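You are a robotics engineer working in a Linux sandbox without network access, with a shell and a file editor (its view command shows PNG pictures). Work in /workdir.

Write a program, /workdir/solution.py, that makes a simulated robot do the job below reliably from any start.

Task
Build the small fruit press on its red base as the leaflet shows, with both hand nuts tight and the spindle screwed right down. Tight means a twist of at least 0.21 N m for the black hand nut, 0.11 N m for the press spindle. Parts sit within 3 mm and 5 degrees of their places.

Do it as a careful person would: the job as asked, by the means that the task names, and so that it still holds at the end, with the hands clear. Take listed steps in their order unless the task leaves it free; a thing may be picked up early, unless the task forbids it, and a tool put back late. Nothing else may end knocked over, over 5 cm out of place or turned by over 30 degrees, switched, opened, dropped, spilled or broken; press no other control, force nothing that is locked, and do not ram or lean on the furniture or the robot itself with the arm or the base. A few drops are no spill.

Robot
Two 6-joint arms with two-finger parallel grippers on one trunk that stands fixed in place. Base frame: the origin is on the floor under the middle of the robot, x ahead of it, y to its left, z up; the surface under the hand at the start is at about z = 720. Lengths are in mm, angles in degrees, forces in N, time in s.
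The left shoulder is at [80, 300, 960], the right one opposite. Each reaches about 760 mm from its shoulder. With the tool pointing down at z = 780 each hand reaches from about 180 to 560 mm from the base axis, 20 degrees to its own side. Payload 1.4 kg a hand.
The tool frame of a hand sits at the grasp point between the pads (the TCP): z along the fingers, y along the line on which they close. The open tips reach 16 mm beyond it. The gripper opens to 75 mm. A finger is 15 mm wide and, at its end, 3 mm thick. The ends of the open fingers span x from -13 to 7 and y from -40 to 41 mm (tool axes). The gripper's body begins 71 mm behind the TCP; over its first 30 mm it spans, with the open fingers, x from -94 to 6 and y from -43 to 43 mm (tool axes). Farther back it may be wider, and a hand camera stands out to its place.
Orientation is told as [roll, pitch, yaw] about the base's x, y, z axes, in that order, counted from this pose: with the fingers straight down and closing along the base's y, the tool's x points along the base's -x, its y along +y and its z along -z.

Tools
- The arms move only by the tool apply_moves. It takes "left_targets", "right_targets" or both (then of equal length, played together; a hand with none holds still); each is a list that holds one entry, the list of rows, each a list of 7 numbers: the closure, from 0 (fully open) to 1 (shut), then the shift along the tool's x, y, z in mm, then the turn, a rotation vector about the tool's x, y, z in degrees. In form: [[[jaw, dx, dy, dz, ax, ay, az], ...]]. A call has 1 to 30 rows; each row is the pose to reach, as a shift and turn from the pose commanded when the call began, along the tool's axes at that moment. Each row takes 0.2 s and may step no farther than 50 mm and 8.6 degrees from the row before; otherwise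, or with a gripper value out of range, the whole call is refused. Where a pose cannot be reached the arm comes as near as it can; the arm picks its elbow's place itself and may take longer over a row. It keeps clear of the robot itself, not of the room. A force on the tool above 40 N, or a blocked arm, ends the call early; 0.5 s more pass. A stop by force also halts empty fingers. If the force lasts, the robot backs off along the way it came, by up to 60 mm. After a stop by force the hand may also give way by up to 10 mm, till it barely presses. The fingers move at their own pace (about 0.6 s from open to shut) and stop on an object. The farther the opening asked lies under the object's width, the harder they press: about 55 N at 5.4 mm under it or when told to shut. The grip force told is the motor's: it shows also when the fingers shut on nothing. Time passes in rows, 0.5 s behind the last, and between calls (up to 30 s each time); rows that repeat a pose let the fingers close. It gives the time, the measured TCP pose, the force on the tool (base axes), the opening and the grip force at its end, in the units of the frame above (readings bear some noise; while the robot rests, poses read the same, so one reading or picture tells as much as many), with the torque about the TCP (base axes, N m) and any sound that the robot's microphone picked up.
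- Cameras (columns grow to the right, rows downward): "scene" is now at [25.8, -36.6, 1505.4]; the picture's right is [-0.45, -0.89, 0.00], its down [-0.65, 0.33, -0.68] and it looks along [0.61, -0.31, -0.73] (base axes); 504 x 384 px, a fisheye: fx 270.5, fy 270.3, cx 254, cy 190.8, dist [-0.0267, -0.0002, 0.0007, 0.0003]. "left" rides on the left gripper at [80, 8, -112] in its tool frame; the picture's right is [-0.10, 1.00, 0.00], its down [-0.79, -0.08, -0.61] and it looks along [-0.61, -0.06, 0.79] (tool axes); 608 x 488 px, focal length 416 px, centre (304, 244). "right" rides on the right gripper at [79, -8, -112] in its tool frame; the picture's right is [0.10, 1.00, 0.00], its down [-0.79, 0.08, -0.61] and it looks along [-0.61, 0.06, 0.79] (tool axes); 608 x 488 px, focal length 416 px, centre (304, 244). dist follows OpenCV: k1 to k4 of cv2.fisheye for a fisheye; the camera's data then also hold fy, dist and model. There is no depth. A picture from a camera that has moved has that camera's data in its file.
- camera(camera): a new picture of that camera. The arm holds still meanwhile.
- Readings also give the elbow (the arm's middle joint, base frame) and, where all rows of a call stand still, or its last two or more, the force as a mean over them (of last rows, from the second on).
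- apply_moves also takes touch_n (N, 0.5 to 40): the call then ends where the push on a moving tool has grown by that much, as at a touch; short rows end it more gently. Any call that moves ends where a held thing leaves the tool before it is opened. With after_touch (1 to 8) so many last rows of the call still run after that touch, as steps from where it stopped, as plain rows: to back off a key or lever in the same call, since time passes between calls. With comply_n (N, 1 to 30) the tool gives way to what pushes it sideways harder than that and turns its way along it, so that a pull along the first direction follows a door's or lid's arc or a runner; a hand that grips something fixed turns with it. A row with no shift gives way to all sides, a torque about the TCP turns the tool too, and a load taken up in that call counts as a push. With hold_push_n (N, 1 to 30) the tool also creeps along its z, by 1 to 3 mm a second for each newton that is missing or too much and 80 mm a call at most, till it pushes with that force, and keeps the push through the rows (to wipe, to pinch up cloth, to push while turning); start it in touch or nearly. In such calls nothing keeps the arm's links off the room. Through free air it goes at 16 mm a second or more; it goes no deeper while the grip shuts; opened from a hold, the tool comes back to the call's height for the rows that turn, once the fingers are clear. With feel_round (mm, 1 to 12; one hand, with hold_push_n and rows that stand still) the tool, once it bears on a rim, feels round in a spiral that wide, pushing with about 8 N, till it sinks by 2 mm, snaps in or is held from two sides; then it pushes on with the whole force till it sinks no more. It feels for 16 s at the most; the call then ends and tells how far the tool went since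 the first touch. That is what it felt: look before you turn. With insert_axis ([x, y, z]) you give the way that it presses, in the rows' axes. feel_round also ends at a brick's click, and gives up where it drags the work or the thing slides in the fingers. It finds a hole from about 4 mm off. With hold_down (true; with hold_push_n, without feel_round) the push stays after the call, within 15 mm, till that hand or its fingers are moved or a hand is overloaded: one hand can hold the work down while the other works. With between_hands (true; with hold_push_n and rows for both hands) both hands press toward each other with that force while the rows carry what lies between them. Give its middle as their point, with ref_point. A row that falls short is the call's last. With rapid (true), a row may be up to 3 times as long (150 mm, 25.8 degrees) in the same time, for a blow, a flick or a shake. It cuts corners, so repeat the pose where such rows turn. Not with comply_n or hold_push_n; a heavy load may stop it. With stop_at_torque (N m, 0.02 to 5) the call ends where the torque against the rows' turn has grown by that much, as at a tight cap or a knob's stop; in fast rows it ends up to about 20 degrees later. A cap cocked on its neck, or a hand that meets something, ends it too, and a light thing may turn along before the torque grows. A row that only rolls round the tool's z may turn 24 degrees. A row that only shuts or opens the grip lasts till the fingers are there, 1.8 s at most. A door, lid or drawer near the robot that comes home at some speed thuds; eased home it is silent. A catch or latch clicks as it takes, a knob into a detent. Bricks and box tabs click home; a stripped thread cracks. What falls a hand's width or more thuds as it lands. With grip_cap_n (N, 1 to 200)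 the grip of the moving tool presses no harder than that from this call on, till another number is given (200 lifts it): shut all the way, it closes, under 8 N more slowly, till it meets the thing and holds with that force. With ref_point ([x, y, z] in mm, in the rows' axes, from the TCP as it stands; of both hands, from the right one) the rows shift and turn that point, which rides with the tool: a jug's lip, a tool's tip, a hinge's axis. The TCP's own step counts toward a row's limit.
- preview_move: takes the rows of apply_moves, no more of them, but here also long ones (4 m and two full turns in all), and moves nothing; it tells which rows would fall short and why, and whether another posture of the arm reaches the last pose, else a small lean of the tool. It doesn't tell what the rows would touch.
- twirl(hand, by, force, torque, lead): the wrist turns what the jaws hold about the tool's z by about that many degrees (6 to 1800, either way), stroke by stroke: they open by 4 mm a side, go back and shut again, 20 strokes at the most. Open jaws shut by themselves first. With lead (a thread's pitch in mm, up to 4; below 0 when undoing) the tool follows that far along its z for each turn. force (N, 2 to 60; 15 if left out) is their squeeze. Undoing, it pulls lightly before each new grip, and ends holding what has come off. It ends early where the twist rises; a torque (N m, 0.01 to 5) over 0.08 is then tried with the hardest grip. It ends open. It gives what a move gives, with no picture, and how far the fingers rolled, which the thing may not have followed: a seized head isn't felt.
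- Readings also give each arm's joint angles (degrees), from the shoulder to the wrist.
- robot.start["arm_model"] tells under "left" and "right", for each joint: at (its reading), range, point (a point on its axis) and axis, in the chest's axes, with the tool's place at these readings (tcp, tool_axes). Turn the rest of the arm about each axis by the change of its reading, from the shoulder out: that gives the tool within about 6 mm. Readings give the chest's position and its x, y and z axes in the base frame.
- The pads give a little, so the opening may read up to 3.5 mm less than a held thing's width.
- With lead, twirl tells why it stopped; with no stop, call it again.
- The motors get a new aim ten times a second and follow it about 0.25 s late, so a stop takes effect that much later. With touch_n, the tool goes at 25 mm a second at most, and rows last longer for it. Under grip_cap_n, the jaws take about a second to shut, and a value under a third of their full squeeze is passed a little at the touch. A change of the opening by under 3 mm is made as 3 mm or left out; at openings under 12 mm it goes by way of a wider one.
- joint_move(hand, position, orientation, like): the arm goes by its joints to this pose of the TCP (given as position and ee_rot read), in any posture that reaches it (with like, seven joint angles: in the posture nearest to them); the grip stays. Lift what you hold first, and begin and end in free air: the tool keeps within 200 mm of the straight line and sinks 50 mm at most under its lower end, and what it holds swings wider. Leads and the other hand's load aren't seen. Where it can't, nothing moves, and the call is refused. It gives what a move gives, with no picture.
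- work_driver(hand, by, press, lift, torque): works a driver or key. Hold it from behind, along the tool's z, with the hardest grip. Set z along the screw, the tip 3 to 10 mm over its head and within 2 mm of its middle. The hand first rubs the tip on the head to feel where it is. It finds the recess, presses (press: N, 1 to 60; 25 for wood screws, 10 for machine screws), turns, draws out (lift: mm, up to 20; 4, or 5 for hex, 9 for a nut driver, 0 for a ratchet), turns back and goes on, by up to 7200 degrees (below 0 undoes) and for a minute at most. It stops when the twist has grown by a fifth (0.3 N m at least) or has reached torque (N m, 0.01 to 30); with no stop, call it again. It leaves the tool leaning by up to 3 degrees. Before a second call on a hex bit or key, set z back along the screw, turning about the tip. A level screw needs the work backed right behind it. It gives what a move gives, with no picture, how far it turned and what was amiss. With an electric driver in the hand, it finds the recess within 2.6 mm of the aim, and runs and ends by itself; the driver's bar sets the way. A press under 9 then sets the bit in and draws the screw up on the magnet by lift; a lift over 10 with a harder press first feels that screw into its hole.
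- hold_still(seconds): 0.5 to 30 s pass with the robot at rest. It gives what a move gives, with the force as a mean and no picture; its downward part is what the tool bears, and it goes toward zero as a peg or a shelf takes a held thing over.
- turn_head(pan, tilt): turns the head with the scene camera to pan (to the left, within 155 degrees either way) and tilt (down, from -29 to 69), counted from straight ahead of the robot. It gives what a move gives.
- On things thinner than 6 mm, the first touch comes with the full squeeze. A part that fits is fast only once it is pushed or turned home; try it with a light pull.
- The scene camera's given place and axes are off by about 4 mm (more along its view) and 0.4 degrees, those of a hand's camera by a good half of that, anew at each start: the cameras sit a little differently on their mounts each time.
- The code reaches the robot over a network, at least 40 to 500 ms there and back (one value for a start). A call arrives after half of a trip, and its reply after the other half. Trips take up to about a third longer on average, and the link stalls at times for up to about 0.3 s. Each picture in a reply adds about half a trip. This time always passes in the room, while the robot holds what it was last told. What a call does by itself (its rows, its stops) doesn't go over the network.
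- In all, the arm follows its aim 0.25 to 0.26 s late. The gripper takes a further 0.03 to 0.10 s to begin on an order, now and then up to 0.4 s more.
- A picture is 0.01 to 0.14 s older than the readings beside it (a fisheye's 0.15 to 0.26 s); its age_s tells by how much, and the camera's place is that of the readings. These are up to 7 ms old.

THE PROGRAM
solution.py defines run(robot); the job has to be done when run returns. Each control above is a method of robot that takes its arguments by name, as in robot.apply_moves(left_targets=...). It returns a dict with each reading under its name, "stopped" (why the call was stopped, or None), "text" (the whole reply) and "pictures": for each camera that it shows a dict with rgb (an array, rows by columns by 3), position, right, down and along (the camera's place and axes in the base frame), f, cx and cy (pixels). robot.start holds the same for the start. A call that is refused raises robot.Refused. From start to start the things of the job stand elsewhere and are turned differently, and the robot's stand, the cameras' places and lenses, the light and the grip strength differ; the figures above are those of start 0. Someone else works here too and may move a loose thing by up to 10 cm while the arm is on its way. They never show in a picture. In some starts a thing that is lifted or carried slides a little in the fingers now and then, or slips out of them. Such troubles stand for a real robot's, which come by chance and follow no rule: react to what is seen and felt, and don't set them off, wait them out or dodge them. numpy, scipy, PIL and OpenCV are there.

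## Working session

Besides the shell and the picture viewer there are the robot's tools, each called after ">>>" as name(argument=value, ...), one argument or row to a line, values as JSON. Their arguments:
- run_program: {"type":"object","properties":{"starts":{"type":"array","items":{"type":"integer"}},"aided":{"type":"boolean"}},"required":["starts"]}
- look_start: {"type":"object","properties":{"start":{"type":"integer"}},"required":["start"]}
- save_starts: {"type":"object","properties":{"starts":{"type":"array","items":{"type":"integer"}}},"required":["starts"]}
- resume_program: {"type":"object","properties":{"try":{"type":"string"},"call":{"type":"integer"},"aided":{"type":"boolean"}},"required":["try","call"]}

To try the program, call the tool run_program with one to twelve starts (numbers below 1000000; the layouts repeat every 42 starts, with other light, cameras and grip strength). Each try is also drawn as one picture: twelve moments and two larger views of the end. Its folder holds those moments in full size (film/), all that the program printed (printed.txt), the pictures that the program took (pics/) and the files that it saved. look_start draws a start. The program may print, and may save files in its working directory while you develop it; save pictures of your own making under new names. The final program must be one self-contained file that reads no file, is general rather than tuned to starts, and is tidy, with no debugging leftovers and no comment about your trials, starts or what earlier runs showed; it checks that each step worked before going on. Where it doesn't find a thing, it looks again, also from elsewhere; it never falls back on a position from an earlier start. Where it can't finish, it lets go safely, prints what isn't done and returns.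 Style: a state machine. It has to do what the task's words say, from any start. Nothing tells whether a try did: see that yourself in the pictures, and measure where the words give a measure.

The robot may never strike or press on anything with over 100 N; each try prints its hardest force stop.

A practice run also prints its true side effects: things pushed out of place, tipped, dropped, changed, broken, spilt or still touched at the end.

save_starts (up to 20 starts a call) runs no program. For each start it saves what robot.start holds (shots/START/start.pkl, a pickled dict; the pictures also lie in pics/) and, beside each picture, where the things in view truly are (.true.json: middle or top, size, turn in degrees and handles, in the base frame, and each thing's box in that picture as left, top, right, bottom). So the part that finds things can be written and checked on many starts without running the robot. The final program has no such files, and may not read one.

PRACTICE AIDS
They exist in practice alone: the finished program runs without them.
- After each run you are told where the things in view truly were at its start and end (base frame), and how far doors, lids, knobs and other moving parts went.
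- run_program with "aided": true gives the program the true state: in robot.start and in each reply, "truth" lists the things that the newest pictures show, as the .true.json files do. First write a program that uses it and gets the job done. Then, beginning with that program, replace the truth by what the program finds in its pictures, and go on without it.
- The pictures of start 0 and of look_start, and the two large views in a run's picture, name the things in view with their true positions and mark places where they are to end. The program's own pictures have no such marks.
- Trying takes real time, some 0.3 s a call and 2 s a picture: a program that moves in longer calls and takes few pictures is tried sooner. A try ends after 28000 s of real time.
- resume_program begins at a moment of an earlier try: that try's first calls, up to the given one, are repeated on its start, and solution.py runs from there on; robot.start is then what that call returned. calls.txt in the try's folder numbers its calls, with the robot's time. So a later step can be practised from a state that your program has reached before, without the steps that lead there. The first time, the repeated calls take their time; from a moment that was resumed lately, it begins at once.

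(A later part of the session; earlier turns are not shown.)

```bash
cd /workdir && sed -n 1400,1830p solution.py
```

```text
                break
    return shown, plan


def plan_relay(giver, thing, rate, dice):
    """The best way for the giver to take the thing so that the other arm can take it over."""
    kind = KINDS[thing.name]
    picks = rate_holds(giver, spun(thing.frame, kind.turns), kind.pinches, kind.lift, [thing], APPROACH_PLAY)
    plans = [Plan(-np.inf, giver, thing)]
    if picks.max() > -30:
        poses, places = meeting_poses(giver, dice), rate(giver.partner)
        for index in np.argsort(-picks.max(0))[:24]:
            grip, merit = kind.pinches[index], picks[:, index].max()
            if merit + 8 > best_of(plans).merit:
                merit += plan_meeting(giver, poses, thing, inv(grip.frame), grip.width, *places)[1].merit
                plans.append(Plan(merit, giver, thing, grip, kind.turns[picks[:, index].argmax()]))
    return best_of(plans)


def resting_place(arm):
    """Where the arm can stand its load for a new grip: a stave on a block of a rack, the spindle in its holder,
    all else where a part has stood."""
    thing, room = arm.load, arm.room
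    spots = {"stave": [rack.frame @ pose((SLOT_STEP * block + shift, 0, 26)) for rack in room.named("rack")
                       for block in (-1.5, -0.5, 0.5, 1.5) for shift in (0, -4, 4)],
             "spindle": [holder.frame for holder in room.named("holder")]}.get(thing.name, room.flat_places)
    places = [place for spot in spots for place in spun(spot, range(0, 360, 30))]
    joints, slack = arm.reach(np.array(places) @ inv(arm.in_hand))
    skin = np.array([carry(place, thing.shape.points + 14 * Z) for place in places])
    gaps = arm.clearance(joints, arm.opening + 18, laden=False, berth=room.berth)
    merits = (np.minimum(slack, 12) + np.minimum(gaps, 12)
              + 2 * np.minimum(room.clearance(skin, [thing, *room.named("holder")]).min(1), 12))
    return places[merits.argmax()]


def plan_staves(arms, staves, pockets):
    """Shares out the staves among the pockets, which are filled in the given order; a plan for each pocket."""
    room, kind = arms[0].room, KINDS["stave"]
    picks = [[rate_picks(arm, stave) for arm in arms] for stave in staves]
    present, table = list(room.things), []
    for pocket in pockets:
        places = [rate_places(arm, staves[0], spun(pocket, HALVES), staves) for arm in arms]
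        table.append([best_of(best_plan(arm, stave, pick, *place) for arm, pick, place in zip(arms, own, places))
                      for stave, own in zip(staves, picks)])
        room.things.append(Thing("stave", kind.shape, pocket))
    room.things[:] = present
    risks = np.exp(np.maximum([[plan.merit for plan in row] for row in table], -100) / -10)
    return [table[i][j] for i, j in zip(*linear_sum_assignment(risks))]


# ---------------------------------------------------------------- taking and placing

def fit_thing(arm, view, thing, sigma, reach=0, axes=None):
    """Fits a thing by a twist in its own or the given axes; reach is how many pixels from its known place it is sought.

    A seventh parameter, along the line of sight, takes up by how much its size seems off.
    """
    back, axes = inv(arm.eye), thing.frame if axes is None else axes
    sight = KINDS[thing.name].blur * carry(back @ thing.frame, thing.shape.middle)

    def scene(x):
        return [shifted(back @ axes @ twist(x) @ inv(axes) @ thing.frame, x[6] * sight)]

    fits = [Fit(view, [thing.shape], scene, [*sigma, 1], arm.screens([thing])) for _ in range(3 if reach else 1)]
    for sought, spreads in zip(fits[1:], ((3, 2), (1.5,))):
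        sought.search(reach)
        sought.refine(spreads)
    fit = max((fit.refine() for fit in fits), key=lambda one: 3 * one.found[0] - 2 * one.expected[0])
    return fit


def update(arm, thing, sigma, reach):
    """Looks where exactly a thing is. One that is hidden, or held by the other hand, need not be made out."""
    fit = fit_thing(arm, arm.look(), thing, sigma, reach)
    if fit.found[0] >= 15 and fit.share[0] > 0.58:
        thing.frame = thing.frame @ twist(fit.x)
    elif fit.expected[0] >= 20 and thing is not arm.partner.load:
        raise Trouble(f"the {thing.name} is not where it was")


def look_at_load(arm, view):
    """Measures how the load lies in the hand, where it may have slid down and tipped."""
    hand, screens, sag = inv(arm.calibration.mount), arm.screens([arm.load]), KINDS[arm.load.name].sag

    def about(motion, sigma):
        return Fit(view, [arm.load.shape], lambda x: [hand @ twist(x) @ twist(motion) @ arm.as_taken], sigma, screens)

    def moved(fit):
        return untwist(inv(hand) @ fit.scene(fit.x)[0] @ inv(arm.as_taken))

    def merit(fit):
        shift, turn = np.linalg.norm(moved(fit).reshape(2, 3), axis=1)
        rise = arm.tool[2, :3] @ carry(inv(hand) @ fit.scene(fit.x)[0], arm.grip.frame[:3, 3])
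        doubt = 10 * min((shift / 3.5) ** 2 + turn / 5, 1) + 0.2 * shift + 0.3 * turn + 5 * max(rise - 2.5, 0)
        return 3 * fit.found[0] - 2 * fit.expected[0] - doubt

    def slide(down, tip=0, roll=0):
        return untwist(pose(9 * Z - down * unit(arm.tool[2, :3] * (1, 0, 1))) @ twist((0, 0, 0, roll, tip, 0)) @ pose(-9 * Z))

    def likeliest(downs, tips):
        wide = about(np.zeros(6), [8, 0.4, 15, sag, 6, 0.25])
        rolls = range(-2 * int(sag), 2 * int(sag) + 1, 3)
        wide.search(4, [slide(*start) for start in itertools.product(downs, tips, rolls)])
        return wide.x

    def best(starts):
        return max((about(start, [1.5, 0.4, 1.5, sag, 2, 0.25]).refine() for start in starts), key=merit)

    fit = best([slide(down) for down in range(-6, 25, 2)] + [likeliest(range(-6, 25, 4), range(-9, 10, 3))])
    if fit.share[0] < 0.9:
        cells = itertools.product(np.arange(-24, 23, 4).reshape(4, 3) + 2, np.arange(-18, 19, 3.3).reshape(3, 4))
        fit = max(fit, best(likeliest(*cell) for cell in cells), key=merit)
    motion = moved(fit)
    arm.in_hand = twist(motion) @ arm.as_taken
    if np.abs(motion).max() > 3:
        arm.as_taken = arm.in_hand


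def grips(arm):
    return arm.grip.width - 4.5 < arm.opening < arm.grip.width + 2.5


def holds_badly(arm, seat):
    """Tells if the load has slid so far in the fingers that it had better be taken anew for this seat."""
    shift, turn = np.linalg.norm(untwist(arm.in_hand @ arm.grip.frame).reshape(2, 3), axis=1)
    return shift > 9 or turn > 7 or arm.reach(holding_at(arm, seat, (KINDS[arm.load.name].rim + 7) * Z))[1] < -2


def check_load(arm, seat):
    look_at_load(arm, arm.look())
    if holds_badly(arm, seat):
        raise Trouble(f"the {arm.load.name} has slid in the fingers")


def take(plan):
    arm, thing, grip = plan.arm, plan.thing, plan.grip
    thing.frame, arm.grip = thing.frame @ upright(0, 0, 0, plan.turn), grip
    spin = 0.01 if KINDS[thing.name].turns == ROUND else 3
    doubt = np.array([6, 6, 6, 2.5, 2.5, spin] if thing.fallen else [10, 10, 2.5, 0.7, 0.7, spin])
    arm.snags.append(arm.reach(thing.frame @ grip.frame)[0])
    arm.set_opening(grip.width + grip.spare + APPROACH_PLAY)
    arm.travel(arm.back_from(thing.frame @ grip.frame, 110, 8))
    update(arm, thing, doubt, 25)
    arm.go(arm.back_from(thing.frame @ grip.frame, 38))
    update(arm, thing, np.minimum(0.6 * doubt, [2.5, 2.5, 2.5, 1.5, 1.5, 1]), 6)
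    arm.settle(thing.frame @ grip.frame, 1.0, 12)
    error = untwist(inv(arm.tool) @ thing.frame @ grip.frame)
    arm.set_opening(0, grip_cap_n=200)
    if not grips(arm):
        raise Trouble(f"the fingers missed the {thing.name}")
    arm.snags.pop()
    arm.load, arm.origin = thing, arm.tool
    arm.in_hand = arm.as_taken = twist(error * (1, 0, 1, 0, 1, 0)) @ inv(grip.frame)


def present(arm, rate, dice):
    """Holds the load out to the other arm. Gives that arm's plan for it."""
    thing = arm.load
    look_at_load(arm, arm.look())
    shown, plan = plan_meeting(arm, meeting_poses(arm, dice), thing, arm.in_hand, arm.grip.width, *rate(arm.partner))
    if plan.merit < -40:
        raise Trouble(f"the {thing.name} can't be passed to the other hand")
    arm.travel(shown)
    look_at_load(arm, arm.look())
    thing.frame = arm.tool @ arm.in_hand
    return plan


def offset_from(arm, seat):
    """Where the load is, in its seat's axes."""
    return untwist(inv(seat) @ arm.tool @ arm.in_hand)


def holding_at(arm, seat, offset):
    """The tool's frame that puts the load at this offset, a shift with or without a turn, from its seat."""
    return seat @ twist(np.r_[offset, 0, 0, 0]) @ inv(arm.in_hand)


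def hover(arm, seat, height):
    """Brings the load to this height over its seat and lines it up by the camera. Gives the last view."""
    arm.travel(arm.column(holding_at(arm, seat, height * Z)))
    for _ in range(3):
        view = arm.look()
        look_at_load(arm, view)
        arm.sight_base(view)
        rise = offset_from(arm, seat)[2]
        if rise < height + 25:
            return view
        frames = np.array([holding_at(arm, seat, level * Z) for level in np.arange(rise, height, -8)])
        arm.settle(frames[(arm.reach(frames)[1] > -1).argmax()], 1.2)
        arm.go(holding_at(arm, seat, (height + 6) * Z), 7)
    raise Trouble(f"the {arm.load.name} does not come down to its place")


def cross_check(arm, seat):
    """Lets the other hand's camera see how the load stands over the base, if that hand can get there.

    Of a small load, the own camera has told well where it is across its line of sight, but not how far away.
    """
    helper, thing = arm.partner, arm.load
    thing.frame, origin = arm.tool @ arm.in_hand, thing.frame
    if thing.name == "crossbar":
        spot, axes, sigma = seat[:3, 3] + 50 * helper.outward * Y, thing.frame, [2, 2, 1.5, 0.7, 0.7, 0.7]
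    else:
        spot, axes, sigma = seat[:3, 3] + 20 * Z, pose(arm.tool[:3, 3], arm.eye[:3, :3]), [0.4, 1.5, 4, 2, 0.3, 0.3]
    with contextlib.suppress(Trouble):
        helper.travel(helper.lookout(spot, -10 * helper.outward, 35, 280))
        view = helper.look()
        if helper.sight_base(view):
            fit = fit_thing(helper, view, thing, sigma, 10, axes)
            if fit.found[0] >= 15 and fit.share[0] > 0.62:
                arm.in_hand = arm.as_taken = inv(arm.tool) @ axes @ twist(fit.x) @ inv(axes) @ thing.frame
    helper.park()
    thing.frame = origin


class Opening:
    """Where an opening may lie about its supposed place, given the landings that missed it."""

    MARKS = np.linspace(-4, 4, 41)

    def __init__(self, play):
        self.play = play
        self.odds = (2 + self.MARKS[:, None] ** 2 + self.MARKS ** 2) ** -2.5

    def hits(self, places, axis, blur):
        return 1 / (1 + np.exp((np.abs(np.subtract.outer(places, self.MARKS)) - self.play[axis]) / blur))

    def aim(self):
        chance = self.hits(self.MARKS, 0, 0.3) @ self.odds @ self.hits(self.MARKS, 1, 0.3)
        return self.MARKS[list(np.unravel_index(chance.argmax(), chance.shape))]

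    def missed(self, place):
        self.odds *= 1 - 0.9 * np.outer(self.hits(place[0], 0, 0.18), self.hits(place[1], 1, 0.18))


def bear_on(arm, seat, offsets, forces):
    """Leads the load through offsets from its seat while its foot pushes with these forces, in the seat's axes."""
    arm.bear([holding_at(arm, seat, offset) for offset in offsets], arm.in_hand[:3, 3], np.dot(forces, seat[:3, :3].T))
    return offset_from(arm, seat)


def creep(arm, seat, step, force, end, lean=(0, 0, 0)):
    """Edges the load on by steps under a steady force, till it is at the end or goes no further."""
    here = first = offset_from(arm, seat)[:3]
    way, stalls = unit(step), 0
    while here @ way < end and stalls < 2:
        anchor = np.where(force, here, first)
        offsets = [(*(anchor + share * step), *lean) for share in (0.5, 1, 1)]
        before, here = here, bear_on(arm, seat, offsets, force)[:3]
        stalls = 0 if (here - before) @ way > 0.25 * step @ way else stalls + 1
    return here


def press(arm, seat):
    """Lowers the load, as it lies, till it bears on something. Tells how high it stays."""
    return creep(arm, seat, -4 * Z, -1.5 * Z, 6)[2]


def lift_to(arm, seat, offset):
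    """Takes the load off what it bears on, and brings it to this offset in free air."""
    here = offset_from(arm, seat)
    if here[2] < offset[2] - 4:
        arm.go(holding_at(arm, seat, (*here[:2], offset[2], *here[3:])), 5, free=False)
    arm.settle(holding_at(arm, seat, offset), 1.0, 7, 3)


def peck(arm, seat, place, rim, rub=0.0):
    """Sets the load down lightly at this place, and rubs it to and fro along the seat's y with this force."""
    lift_to(arm, seat, (*place, rim + 7))
    rows = [(5, 0, 0), (2.5, 0, 0), (0, 0, 0), (-2, 0, 1), (-3.5, 0, 2)]
    if rub:
        rows += [(-3.5, share * rub, 3) for share in (0.5, 1, 1, 0, -1, -1, 0, 0.5, 0)]
    bear_on(arm, seat, [(*place, rim + rise) for rise, _, _ in rows], [(0, y, -z) for _, y, z in rows])


def insert(arm, seat, rub=0.0):
    """Tries the load on its seat's opening till it sinks in, and presses it home."""
    kind = KINDS[arm.load.name]
    opening = Opening(kind.play)
    for attempt in range(1, 25):
        aim = opening.aim()
        peck(arm, seat, aim, kind.rim, rub * (attempt > 1))
        height = press(arm, seat)
        if height < min(kind.rim - 6, 10):
            return
        if height > kind.rim + 8:
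            raise Trouble(f"something lies in the way of the {arm.load.name}")
        opening.missed(aim)
        if attempt % 4 == 0 or height < kind.rim - 5:
            lift_to(arm, seat, (*aim, kind.rim + 8))
            check_load(arm, seat)
    raise Trouble(f"the {arm.load.name} does not go in")


def off_centre(arm, view, thing, seat):
    """Measures how far aside of its seat's middle a round thing stands."""
    thing.frame = pose((*thing.frame[:2, 3], seat[2, 3]), thing.frame[:3, :3])
    thing.frame = thing.frame @ twist(fit_thing(arm, view, thing, [2.5, 2.5, 0.7, 0.3, 0.3, 0.01], 10).x)
    return (thing.frame - seat)[:3, 3] * (1, 1, 0)


def nudge(plan, goal):
    """Pushes a round thing to a point by closing the fingers loosely about where it would then be."""
    arm, grip = plan.arm, plan.grip
    pushed = pose(goal, plan.thing.frame[:3, :3])
    frame = pushed @ upright(0, 0, 0, plan.turn) @ grip.frame
    arm.grip = grip
    arm.set_opening(grip.width + grip.spare + APPROACH_PLAY)
    arm.travel(arm.back_from(frame, 38))
    arm.sight_base(arm.look())
    arm.settle(frame, 0.5, 12)
    arm.set_opening(grip.width + 0.6)
    plan.thing.frame = pushed
    arm.set_opening(grip.width + grip.spare + APPROACH_PLAY)
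    arm.back_off()


def rock_in(arm, seat, across, way):
    """Sets the stave down leaning, so that one corner dips into the pocket, slides it along the seat's y
    till that corner meets the wall, and rights it. Tells if it has sunk in."""
    rim, lean, shove = KINDS["stave"].rim, -5.0 * way * X, 2.5 * way * Y - 3 * Z
    lift_to(arm, seat, (across, -6 * way, rim + 8, *lean))
    rows = ((5.5, 0), (3, 0), (1, 0), (-1, 1), (-2, 2), (-2, 3))
    bear_on(arm, seat, [(across, -6 * way, rim + rise, *lean) for rise, _ in rows], [-force * Z for _, force in rows])
    corner = creep(arm, seat, 3 * way * Y, shove, 7, lean)
    if abs(corner[0]) > 15:
        raise Trouble("the stave does not meet its pocket")
    if corner[1] * way >= 7:
        return False
    shares = np.linspace(0.2, 1, 5)
    bear_on(arm, seat, [(*(corner + share * (way * Y - 4 * Z)), *(1 - share) * lean) for share in shares], shove)
    return press(arm, seat) < rim - 12


def insert_stave(arm, seat):
    """Rocks the stave into its pocket. It slides forward or sideways: drawn backward, it would lift off."""
    forward = arm.tool[:3, 2] @ seat[:3, 1]
    for attempt, across in enumerate((0, 0, 2, -2, 1, -1, 3.5, -3.5) if arm.grip.width > 20 else (0, 0, 1)):
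        sunk = rock_in(arm, seat, across, np.sign(forward) if abs(forward) > 0.2 else (-1) ** attempt)
        if sunk:
            return
        lift_to(arm, seat, (KINDS["stave"].rim + 8) * Z)
        check_load(arm, seat)
    raise Trouble("the stave does not go in")


def release(arm):
    arm.relax()
    arm.load.frame = arm.tool @ arm.in_hand
    arm.load = None
    arm.set_opening(arm.grip.width + arm.grip.spare)
    arm.back_off()


def put_back(arm):
    """Lays the load down as it was found."""
    arm.travel(arm.column(arm.origin, 30))
    arm.go(shifted(arm.origin, 2 * Z), 6)
    release(arm)


def set_down(arm, place):
    """Stands the load on a flat place, or the spindle in its holder."""
    thing = arm.load
    if thing.name == "spindle":
        hover(arm, place, KINDS["spindle"].rim + 9)
        insert(arm, place)
    else:
        hover(arm, place, 12)
        lift_to(arm, place, 8 * Z)
        press(arm, place)
    release(arm)
    thing.frame = upright(*thing.frame[:2, 3], place[2, 3], yaw_of(thing.frame))


# ---------------------------------------------------------------- screwing

NUT_PITCH = 1.5
NUT_TWIST = 0.42
SPINDLE_PITCH = 1.75
SPINDLE_TWIST = 0.22
FIRST_TURN = 70
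THREAD_START = {"nut": 8.3, "spindle": 11.5}


def arc(start, end):
    return start + eased(int(abs(end - start) / 7.7) + 1) * (end - start)


def swing(arm, seat, held, height, start, end, free, **options):
    """Swings the hand about the seat's axis, where a part at this height lies in it as held tells."""
    frames = [seat @ upright(0, 0, height, angle) @ inv(held) for angle in arc(start, end)]
    arm.follow(arm.path_through(frames), free, **options)


def start_thread(arm, seat):
    """Sets the load on its thread, turns it under a light push, and tries with a light pull if it has taken."""
    kind, start = KINDS[arm.load.name], THREAD_START[arm.load.name]
    opening, clear = Opening(kind.play), kind.rim + 10
    for _ in range(12):
        turns = [holding_at(arm, seat, (0, 0, start + 5, 0, 0, -angle)) for angle in range(10, FIRST_TURN + 1, 10)]
        sweep = max(10.0 * np.cumprod(arm.reach(np.array(turns))[1] > -1).sum(), 30)
        aim = opening.aim()
        axis = seat @ pose((*aim, 0))
        peck(arm, axis, (0, 0), kind.rim)
        height = press(arm, axis)
        if height < start + 5:
            low = bear_on(arm, axis, [(0, 0, height - 2, 0, 0, angle) for angle in arc(0, -sweep)], -5 * Z)[2]
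            swung = axis @ upright(0, 0, 0, -sweep)
            high = creep(arm, swung, 4 * Z, 1.5 * Z, low + 6)[2]
            if high < low + 5:
                return
            lift_to(arm, swung, clear * Z)
            swing(arm, axis, arm.in_hand, clear, -sweep, 0, True)
        lift_to(arm, axis, clear * Z)
        opening.missed(aim)
        check_load(arm, seat)
        cross_check(arm, seat)
    raise Trouble(f"the {arm.load.name} does not take its thread")


def gauge(arm, thing, seat, height):
    """Looks how high the thing stands on its thread, and how a handle is turned. Gives None if it isn't seen."""
    thing.frame = seat @ pose(height * Z)
    view = arm.look()
    arm.sight_base(view)
    placed, handle, screens = inv(arm.eye) @ thing.frame, thing.name == "spindle", arm.screens([thing])

    def fit_from(level):
        start = (0, 0, level - height, 0)
```

```bash
cd /workdir && sed -n 1830,2295p solution.py
```

```text
        start = (0, 0, level - height, 0)
        fit = Fit(view, [thing.shape], lambda x: [placed @ upright(*x)], [1, 1, 5, 90 if handle else 0.01], screens, start)
        if handle:
            fit.search(5, [(*start[:3], yaw) for yaw in range(0, 180, 6)])
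        return fit.refine((4, 2.5, 1.5, 0.8, 0.6))

    fit = max(map(fit_from, (height, *range(0, 16, 3))), key=lambda one: 3 * one.found[0] - 2 * one.expected[0] - abs(one.x[2]))
    if fit.found[0] < 15 or fit.share[0] < 0.55:
        return None
    thing.frame = thing.frame @ upright(*fit.x)
    return height + fit.x[2]


def tighten(arm, seat, held, height):
    """Turns on in small steps for as long as the nut resists. Tells if it is tight."""
    arm.set_opening(0, grip_cap_n=200)
    start = offset = yaw_of(inv(seat) @ arm.tool @ held)
    twists = [0.0]
    while offset > start - 24 and (len(twists) < 3 or twists[-1] > 0.2):
        swing(arm, seat, held, height, offset, offset - 3, False)
        offset -= 3
        twists.append(arm.moment[2])
        if min(twists[-2:]) > NUT_TWIST:
            return True
    return False


def run_nut_down(plan, sweep):
    """Turns a nut that has taken its thread stroke by stroke, till it is tight."""
    arm, nut, seat, grip = plan.arm, plan.thing, plan.seat, plan.grip
    held, height, middle = inv(grip.frame), nut.frame[2, 3] - seat[2, 3], -sweep / 2
    arm.grip = grip
    arm.set_opening(grip.width + grip.spare)
    arm.travel(arm.back_from(seat @ upright(0, 0, height, middle) @ grip.frame, 35))
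    height = gauge(arm, nut, seat, height)
    if height is None:
        raise Trouble("the nut is not on its thread")
    arm.settle(seat @ upright(0, 0, height, middle) @ grip.frame, 1.0, 12)
    angle, tight = middle, False
    for stroke in range(1, 41):
        swing(arm, seat, held, height, angle, 0, True)
        if stroke % 4 == 0:
            height = gauge(arm, nut, seat, height) or height
        arm.set_opening(0, grip_cap_n=22)
        if not grips(arm):
            raise Trouble("the fingers missed the nut")
        try:
            swing(arm, seat, held, height, 0, -sweep, False, stop_at_torque=0.25)
            resists = height < -0.5
        except Stopped:
            resists = True
        angle = yaw_of(inv(seat) @ arm.tool @ held)
        height = max(height + NUT_PITCH * angle / 360, -1)
        tight = resists and height < 2 and tighten(arm, seat, held, height)
        arm.relax()
        arm.set_opening(grip.width + grip.spare)
        angle = yaw_of(inv(seat) @ arm.tool @ held)
        if tight:
            break
    swing(arm, seat, held, height, angle, middle, True)
    arm.back_off(35)
    height = gauge(arm, nut, seat, height) or height
    if not tight or height > 2:
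        raise Trouble("the nut does not get tight")


class Crank:
    """Drives the spindle's handle round with the closed fingertips of the arm that is best placed for it."""

    RADIUS = 29.0
    TIP = np.array([-1.0, 0, 13])

    def __init__(self, arms, spindle, seat):
        self.spindle, self.seat = spindle, seat
        self.height = spindle.frame[2, 3] - seat[2, 3]
        self.lean(*max(itertools.product(arms, range(20, 45, 5)), key=self.rate))

    def lean(self, arm, tilt):
        bearing = arm.bearing(self.seat[:3, 3])
        self.arm, self.rotation = arm, heading(bearing, tilt)
        self.near = bearing + 180
        self.centre = self.seat[:3, 3] + 2 * compass(bearing) + (HANDLE - 11) * Z

    def rate(self, choice):
        self.lean(*choice)
        slack = self.arm.reach(np.array([self.frame(angle, rise, 42) for angle in range(0, 360, 45) for rise in (0, 54)]))[1]
        return min(slack.min(), 12) - 0.3 * abs(choice[1] - 30)

    def frame(self, angle, height, radius=RADIUS):
        return pose(self.centre + radius * compass(float(angle)) + height * Z - self.rotation @ self.TIP, self.rotation)

    @property
    def tip(self):
        return carry(self.arm.tool, self.TIP)

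    @property
    def angle(self):
        x, y, _ = self.tip - self.centre
        return np.degrees(np.arctan2(y, x))

    def gauge(self):
        self.arm.travel(self.frame(self.near, self.height + 36))
        self.height = gauge(self.arm, self.spindle, self.seat, self.height)
        if self.height is None:
            raise Trouble("the spindle is not on its thread")

    def holds_against_push(self):
        """Pushes the handle on, harder and harder. Tells if it stands the twist that makes it tight."""
        start = self.angle
        for force in (4, 7, 10, 12, 14):
            way = compass(self.angle - 90)
            frame = shifted(self.arm.tool, (self.centre + max(self.height, 0) * Z - self.tip) * Z)
            self.arm.bear([frame] * 6, self.TIP, np.outer(np.minimum(np.arange(4, 10) / 6, 1), force * way))
            felt = -self.arm.force @ way * np.linalg.norm((self.tip - self.seat[:3, 3])[:2]) / 1000
            if wrap(start - self.angle) > 22:
                return False
            if force >= 10 and felt > SPINDLE_TWIST:
                return True
        return False

    def turn(self):
        """Cranks till the handle stands fast. Tells if it did."""
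        arm, tight = self.arm, False
        angle = self.near + wrap(yaw_of(self.spindle.frame) + 80 - self.near, 180)
        arm.settle(self.frame(angle, self.height + 31, 40), 1.5)
        arm.settle(self.frame(angle, self.height, 40), 1.5, 8)
        arm.go(self.frame(angle, self.height), 8)
        while self.height > -3 and not tight:
            stride = 180 if self.height > 3.5 else 54
            arm.follow(arm.path_through([self.frame(angle - gone, max(self.height, 0))
                                         for gone in np.arange(18, stride + 1, 18)]), False)
            angle -= stride
            self.height -= SPINDLE_PITCH * stride / 360
            if wrap(self.angle - angle) > 32:
                tight = self.holds_against_push()
                angle = self.angle
                arm.go(self.frame(angle, max(self.height, 0)), 6, free=False)
        self.height = max(self.height, 0)
        for rise in (0, 36):
            arm.go(self.frame(angle + 25, self.height + rise, 38), 8, free=False)
        return tight


# ---------------------------------------------------------------- finding the parts on the table

BOARD = 6.0
LOOKOUT = np.array([-5500.0, 0, 8300])
WAYS = np.vstack([compass(np.arange(0, 180, 22.5)), unit(compass(np.arange(0, 360, 45.0)) + Z), Z])
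SURVEY_SPOTS = {"left": ((-130, 110), (70, 180), (100, 290), (-40, 300), (-160, 270)),
                "right": ((-130, -90), (70, -150), (-80, -310), (90, -310))}
TABLE_AREA = np.array([(-265, -480), (270, 420)])
PRESS_AREA = np.array([(-120, -140), (120, 140)])


def dark(r, g, b):
    return (g < 0.7) | (g < 1.1) & (r < 1.4 * b)


def red(r, g, b):
    return r > 1.6 * g


def yellow(r, g, b):
    return (b < 0.6 * g) & (g > 0.45) & (r < 2 * g)


def wooden(r, g, b):
    return (g > 0.3) & (r < 2.4 * g) & (r > 1.25 * b)


def standing(height, yaw_step):
    return [upright(0, 0, height, yaw) for yaw in range(-90, 90, yaw_step)]


# For each part: its paint, the heights at which it may stand (the likeliest first), and by what step its turn is sought.
APPEARANCE = {"crossbar": (red, [0], 2), "hoop": (dark, [0], 180), "plunger": (wooden, [0], 180),
              "nut": (dark, [BOARD, 0], 180), "spindle": (dark, [BOARD], 5), "cap": (yellow, [BOARD, 0], 180),
              "stave": (wooden, [0, 26], 10)}
# For each part: the step and the range of its long axis's lean, and how many turns about that axis to try.
TUMBLES = {"crossbar": (5, 55, 90, 6), "hoop": (6, 0, 72, 1), "plunger": (8, 4, 116, 1), "nut": (18, 0, 180, 1),
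           "spindle": (14, 14, 154, 9), "cap": (18, 0, 180, 1), "stave": (9, 9, 90, 6)}


def tumbles(name):
    """The frames of a part that lies or leans in any way, with its middle over the origin and its lowest edge at 0."""
    step, lowest, highest, spins = TUMBLES[name]
    shape, frames = KINDS[name].shape, []
    lengthwise = rot(-90 * Y) if name == "crossbar" else np.eye(3)
    for lean in np.arange(lowest, highest + 1, step):
        yaws = np.linspace(0, 360, int(360 * abs(np.sin(np.radians(lean))) / step) + 1, endpoint=False)
        for yaw, spin in itertools.product(yaws, np.arange(spins) * 180 / spins):
            rotation = rot(yaw * Z) @ rot(lean * Y) @ rot(spin * Z) @ lengthwise
            x, y, _ = rotation @ shape.middle
            frames.append(pose((-x, -y, -(shape.points @ rotation[2]).min()), rotation))
    return frames


def flipped(shape, frame):
    return turned(frame, 180 * frame[:3, 0], carry(frame, shape.middle))


def find_base(view):
    """The base's frame from a view of the head's camera, or None."""
    back = inv(view.told)
    fit = Fit(view, [make_base()], lambda x: [back @ upright(470 + x[0], x[1], TABLE, x[2])], [150, 150, 15])
    fit.search(30, [(x, y, yaw) for x in (-70, 70) for y in (-140, 0, 140) for yaw in range(-15, 16, 5)])
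    fit.refine((1.5, 0.8, 0.6))
    return view.told @ fit.scene(fit.x)[0] if fit.found[0] > 150 and fit.share[0] > 0.5 else None


class Shot:
    """A hand camera's view from a known place; hand is the screen that the gripper makes in it.

    Its maps have half the picture's size. They tell where the gripper leaves it free, how high known things
    stand in it, and, from 0 to 255, how much it shows a paint or an edge that runs in one of the WAYS.
    """

    def __init__(self, view, eye, hand):
        self.view, self.eye, self.hand = view, eye, hand
        self.free = np.float32(self.heights(hand[0], eye @ hand[1]) == 0)
        self.known = np.zeros(self.free.shape, np.float32)
        self.level = np.median(view.rgb[::2, ::2, 1][self.free > 0])
        self.evidence, rays = {}, self.rays(1)
        for cue in (dark, red, yellow, wooden, *range(len(WAYS))):
            if callable(cue):
                found = np.float32(cue(*np.moveaxis(view.rgb / self.level, 2, 0)))
            else:
                x, y, z = np.float32(WAYS[cue] @ eye[:3, :3])
                run = unit(np.stack([x, y]) - rays * z)
                found = view.edges(run[..., 1:], -run[..., :1])
            found = cv2.GaussianBlur(cv2.dilate(found, np.ones((3, 3))), (0, 0), 0.9)
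            self.evidence[cue] = np.uint8(255 * cv2.resize(found, self.free.shape[::-1], interpolation=cv2.INTER_AREA))
        view.maps.clear()

    def rays(self, step):
        """The slopes of the rays through every so many pixels."""
        pixels = np.meshgrid(np.arange(0, self.view.width, step), np.arange(0, self.view.height, step))
        return np.float32((np.stack(pixels, -1) + (step - 1) / 2 - self.view.centre) / self.view.focal)

    def heights(self, shape, frame):
        """A map of how high over the floor the rays meet a shape at this frame; 0 where they don't."""
        rays = self.rays(4)
        far = carry(self.eye, 900 * np.c_[rays.reshape(-1, 2), np.ones(rays.size // 2)])
        shares = shape.cover(carry(inv(frame), far), (inv(frame) @ self.eye)[:3, 3], 2.5)
        heights = (shares > 0) * (far[:, 2] + shares * (self.eye[2, 3] - far[:, 2]))
        return np.float32(heights).reshape(rays.shape[:2]).repeat(2, 0).repeat(2, 1)

    def screens(self, things):
        return [self.hand] + [(thing.shape, inv(self.eye) @ thing.frame, 1.5) for thing in things]

    def rectify(self, picture, corner, cell, size):
        """A map as it falls on a level grid with its first cell at this corner."""
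        (fx, fy), (cx, cy), back = self.view.focal / 2, self.view.centre / 2 - 0.25, inv(self.eye)
        mapping = [[fx, 0, cx], [0, fy, cy], [0, 0, 1]] @ np.c_[cell * back[:3, 1], cell * back[:3, 0], carry(back, corner)]
        return cv2.warpPerspective(picture, mapping, size[::-1], flags=cv2.INTER_LINEAR | cv2.WARP_INVERSE_MAP)


def shoot(arm, spot, yaw, distance=390):
    """Looks at a spot on the table from well above, if it can with the hand turned by about yaw."""
    arm.travel(arm.lookout(spot, yaw, 5, distance))
    view = arm.look()
    arm.sight_base(view)
    return Shot(view, arm.eye, arm.screens()[0])


class Lattice:
    """What the shots show at the cells of a box over the table.

    Known things blot out what lies behind them; in a flat box, also what lies before them.
    """

    RIM = 135

    def __init__(self, shots, origin, area, cell, height=0):
        self.shots, self.cell, self.rim = shots, cell, int(self.RIM / cell)
        self.corner = origin + (*area[0], 0)
        self.size = (int(height / cell) + 1, *((area[1] - area[0]) / cell).astype(int).tolist())
        self.volumes = {}

    def layer(self, cue, level):
        """For each cell at this level, how well the shots that see it agree on the cue."""
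        corner = self.corner + self.cell * np.array([-self.rim, -self.rim, level])
        grid = corner, self.cell, tuple(count + 2 * self.rim for count in self.size[1:])
        total, weight = 0.0, 0.3
        for shot in self.shots:
            free = shot.free * (shot.known < (corner[2] + 4 if self.size[0] > 1 else TABLE))
            total, weight = total + shot.rectify(free * shot.evidence[cue], *grid), weight + shot.rectify(free, *grid)
        return total / weight

    def support(self, points, cues):
        """For each cell, the mean evidence for the cues at these points about it."""
        (levels, rows, columns), total = self.size, np.zeros(self.size, np.uint16)
        for (i, j, k), cue in zip((np.round(points / self.cell).astype(int) + (self.rim, self.rim, 0)).tolist(), cues):
            if cue not in self.volumes:
                self.volumes[cue] = np.zeros((levels + 2 * self.rim, rows + 2 * self.rim, columns + 2 * self.rim), np.uint8), set()
            volume, filled = self.volumes[cue]
            for level in set(range(k, k + levels)) - filled:
                volume[level] = self.layer(cue, level)
                filled.add(level)
            total += volume[k:k + levels, i:i + rows, j:j + columns]
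        return total * np.float32(1 / 255 / len(points))

    def scores(self, shape, paint, rest):
        eye = carry(inv(rest), LOOKOUT)
        points, sides = shape.seen_from(eye)
        seen = np.flatnonzero(shape.cover(points, eye) == 0)
        seen = seen[np.linspace(0, len(seen) - 1, min(len(seen), 45 if self.size[0] > 1 else 250)).astype(int)]
        ways = np.abs(shape.tangents[seen] @ rest[:3, :3].T @ WAYS.T).argmax(1).tolist()
        edge, inner = (np.maximum(carry(rest, at[seen]), (-np.inf, -np.inf, 0)) for at in (points, points + 2 * sides))
        return self.support(edge, ways) * (0.3 + self.support(inner[::3], itertools.repeat(paint)))

    def candidates(self, shape, paint, rests):
        """The shape's frames where it fits better than all round, from the likeliest on."""
        best, choice = np.zeros(self.size, np.float32), np.zeros(self.size, int)
        for index, rest in enumerate(rests):
            scores = self.scores(shape, paint, rest)
            choice[scores > best] = index
            np.maximum(best, scores, out=best)
        peaks = np.argwhere((best > 0) & (best == maximum_filter(best, (3, *[int(22.5 / self.cell)] * 2))))
        for k, i, j in sorted(peaks, key=lambda at: -best[tuple(at)]):
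            yield pose(self.corner + self.cell * np.array([i, j, k])) @ rests[choice[k, i, j]]


class JointFit(Fit):
    """Fits the whole pose of one shape to several shots at once."""

    def __init__(self, shots, shape, frame, sigma, things):
        self.shots, self.things = shots, things
        self.place = lambda x: frame @ pose(shape.middle) @ twist(x) @ pose(-shape.middle)
        backs = np.array([inv(shot.eye) for shot in shots])
        super().__init__(None, [shape] * len(shots), lambda x: backs @ self.place(x), sigma)

    def traces(self):
        return [Trace(shot.view, shape, frame, shot.screens(self.things))
                for shot, shape, frame in zip(self.shots, self.shapes, self.scene(self.x))]


def nudged(frame, x):
    return shifted(turned(frame, x[3] * Z, frame[:3, 3]), x[:3])


def overlap(shape, frame, thing):
    skin, cores = (thing.shape.distance(carry(inv(thing.frame) @ frame, points)) < -2
                   for points in (shape.points[::2], [middle for _, middle, _ in shape.solids]))
    return skin.mean() > 0.08 or cores.mean() > 0.3


class Match:
    """A shape's frame, and how many of its visible samples lay on edges."""

    def __init__(self, frame, found, expected):
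        self.frame = frame
        self.merit = found - 1.5 * (expected - found)
        self.share = found / (expected + 12)


class Survey:
    """Seeks the parts in several shots at once. Once the work has begun, they may also have fallen over."""

    def __init__(self, room, shots, begun):
        self.room, self.shots, self.begun, self.origin = room, shots, begun, room.base.frame[:3, 3]

    def mask(self, thing):
        for shot in self.shots:
            shot.known = np.maximum(shot.known, shot.heights(thing.shape, thing.frame))

    def add(self, thing):
        self.room.add(thing)
        self.mask(thing)

    def vacant(self, shape, frame):
        return not any(overlap(shape, frame, thing) for thing in self.room.things)

    def borne(self, shape, frame):
        """Tells if a shape at this frame has something to rest on."""
        points = carry(frame, shape.points)
        gaps = [thing.shape.distance(carry(inv(thing.frame), points - 4 * Z)).min() for thing in self.room.things]
        return points[:, 2].min() < TABLE + BOARD + 6 or min(gaps) < 5

    def candidates(self, shape, paint, rests, count, area=TABLE_AREA, cell=2.5, height=0):
        """The likeliest frames of the shape, leaving out the places of the things that are known."""
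        frames = Lattice(self.shots, self.origin, area, cell, height).candidates(shape, paint, rests)
        return list(itertools.islice((f for f in frames if self.vacant(shape, f) and self.borne(shape, f)), count))

    def examine(self, shape, paint, frame, others=()):
        """Fits the shape in each shot, near this frame."""
        found, expected, painted, moves = 0, 0, 0, np.zeros(4)
        for shot in self.shots:
            back, screens = inv(shot.eye), shot.screens([*self.room.things, *others])
            fit = Fit(shot.view, [shape], lambda x: [back @ nudged(frame, x)], [2.5, 2.5, 1.5, 1.5], screens)
            trace = fit.traces()[0]
            if len(trace.points) >= 10:
                fit.refine((2.5, 1.2, 0.7))
                found, expected, moves = found + fit.found[0], expected + fit.expected[0], moves + fit.found[0] * fit.x
                inner = trace.pixels + (2.5 + trace.offsets(fit.scene(fit.x)[0]))[:, None] * trace.normals
                painted += fit.expected[0] * paint(*(shot.view.colours(inner) / shot.level).T).mean()
        return Match(nudged(frame, moves / max(found, 1)), found * min(painted / max(0.8 * expected, 1), 1), expected)

    def find_racks(self, former):
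        """Finds the two racks, likeliest at their former frames, and the staves that stand in them."""
        full, rack, stave = make_full_rack(), make_rack(), KINDS["stave"].shape
        rated = []
        for rank, frame in enumerate(former + self.candidates(full, wooden, standing(0, 3), 7)):
            frame = self.examine(full, wooden, frame).frame
            frame[2, 3] = TABLE
            parts = [Thing("rack", rack, frame)] + [Thing("stave", stave, frame @ slot) for slot in SLOTS]
            matches = [self.examine(part.shape, wooden, part.frame, set(parts) - {part}) for part in parts]
            present = [0] + [index for index in range(1, 6) if matches[index].share > 0.64]
            merit = sum(matches[index].merit for index in present) + 200 * (rank < len(former))
            rated.append((merit, [parts[index] for index in present]))
        for merit, parts in sorted(rated, key=lambda pair: -pair[0]):
            if len(self.room.named("rack")) < 2 and merit > 0 and self.vacant(full, parts[0].frame):
                for part in parts:
                    self.add(part)

    def fallen_matches(self, name, paint):
        """Seeks a part that lies or leans anyhow, on the table or on the press."""
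        kind, rests, matches = KINDS[name], tumbles(name), []
        shape, sigma = kind.shape, [4, 4, 4, 6, 6, 0.01 if kind.turns == ROUND else 10]
        for area, height in ((TABLE_AREA, 28), (PRESS_AREA, 200)):
            for frame in self.candidates(shape, paint, rests, 8, area, 4, height):
                centre = carry(frame, shape.middle)
                shots = [shot for shot in self.shots if shot.view.within(shot.view.project(carry(inv(shot.eye), centre)), -30)]
                for start in (frame, flipped(shape, frame)):
                    fit = JointFit(shots, shape, start, sigma, self.room.things).refine((5, 3, 2, 1.2))
                    matches.append(self.examine(shape, paint, fit.place(fit.x)))
        return [match for match in matches if match.share > 0.72 and match.merit > 110]

    def find(self, name, count, lost):
        """Seeks so many parts standing; also fallen, if one was lost or they don't all stand."""
        shape, (paint, heights, step), enough = KINDS[name].shape, APPEARANCE[name], 0.76 if name == "stave" else 0.64
        matches = [self.examine(shape, paint, frame) for height in heights
                   for frame in self.candidates(shape, paint, standing(height, step), count + 3)]
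        if lost == name or self.begun and sum(match.share > enough for match in matches) < count:
            matches += self.fallen_matches(name, paint)
        for match in sorted(matches, key=lambda match: 12 * (abs(match.frame[2, 3] - TABLE - heights[0]) > 3) - match.merit):
            if count and match.share > enough and self.vacant(shape, match.frame):
                self.add(Thing(name, shape, match.frame))
                count -= 1

    def take_stock(self, wanted, lost):
        """Replaces the room's loose things by those that the shots show. Tells which wanted parts are missing."""
        room = self.room
        racks, holders = room.named("rack"), room.named("holder")
        room.things[:] = [thing for thing in room.things if thing.built]
        for shot in self.shots:
            shot.known[:] = 0
        for thing in room.things:
            self.mask(thing)
        if "stave" in wanted:
            self.find_racks([rack.frame for rack in racks])
        else:
            for rack in racks:
                self.add(rack)
        missing = []
        for name in APPEARANCE:
            if wanted.count(name) > len(room.loose(name)):
                self.find(name, wanted.count(name) - len(room.loose(name)), lost)
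            missing += [name] * (wanted.count(name) - len(room.loose(name)))
        room.things += [Thing("holder", make_holder(), spindle.frame) for spindle in room.loose("spindle")
                        if not spindle.fallen] or holders
        return missing


# ---------------------------------------------------------------- the job
```

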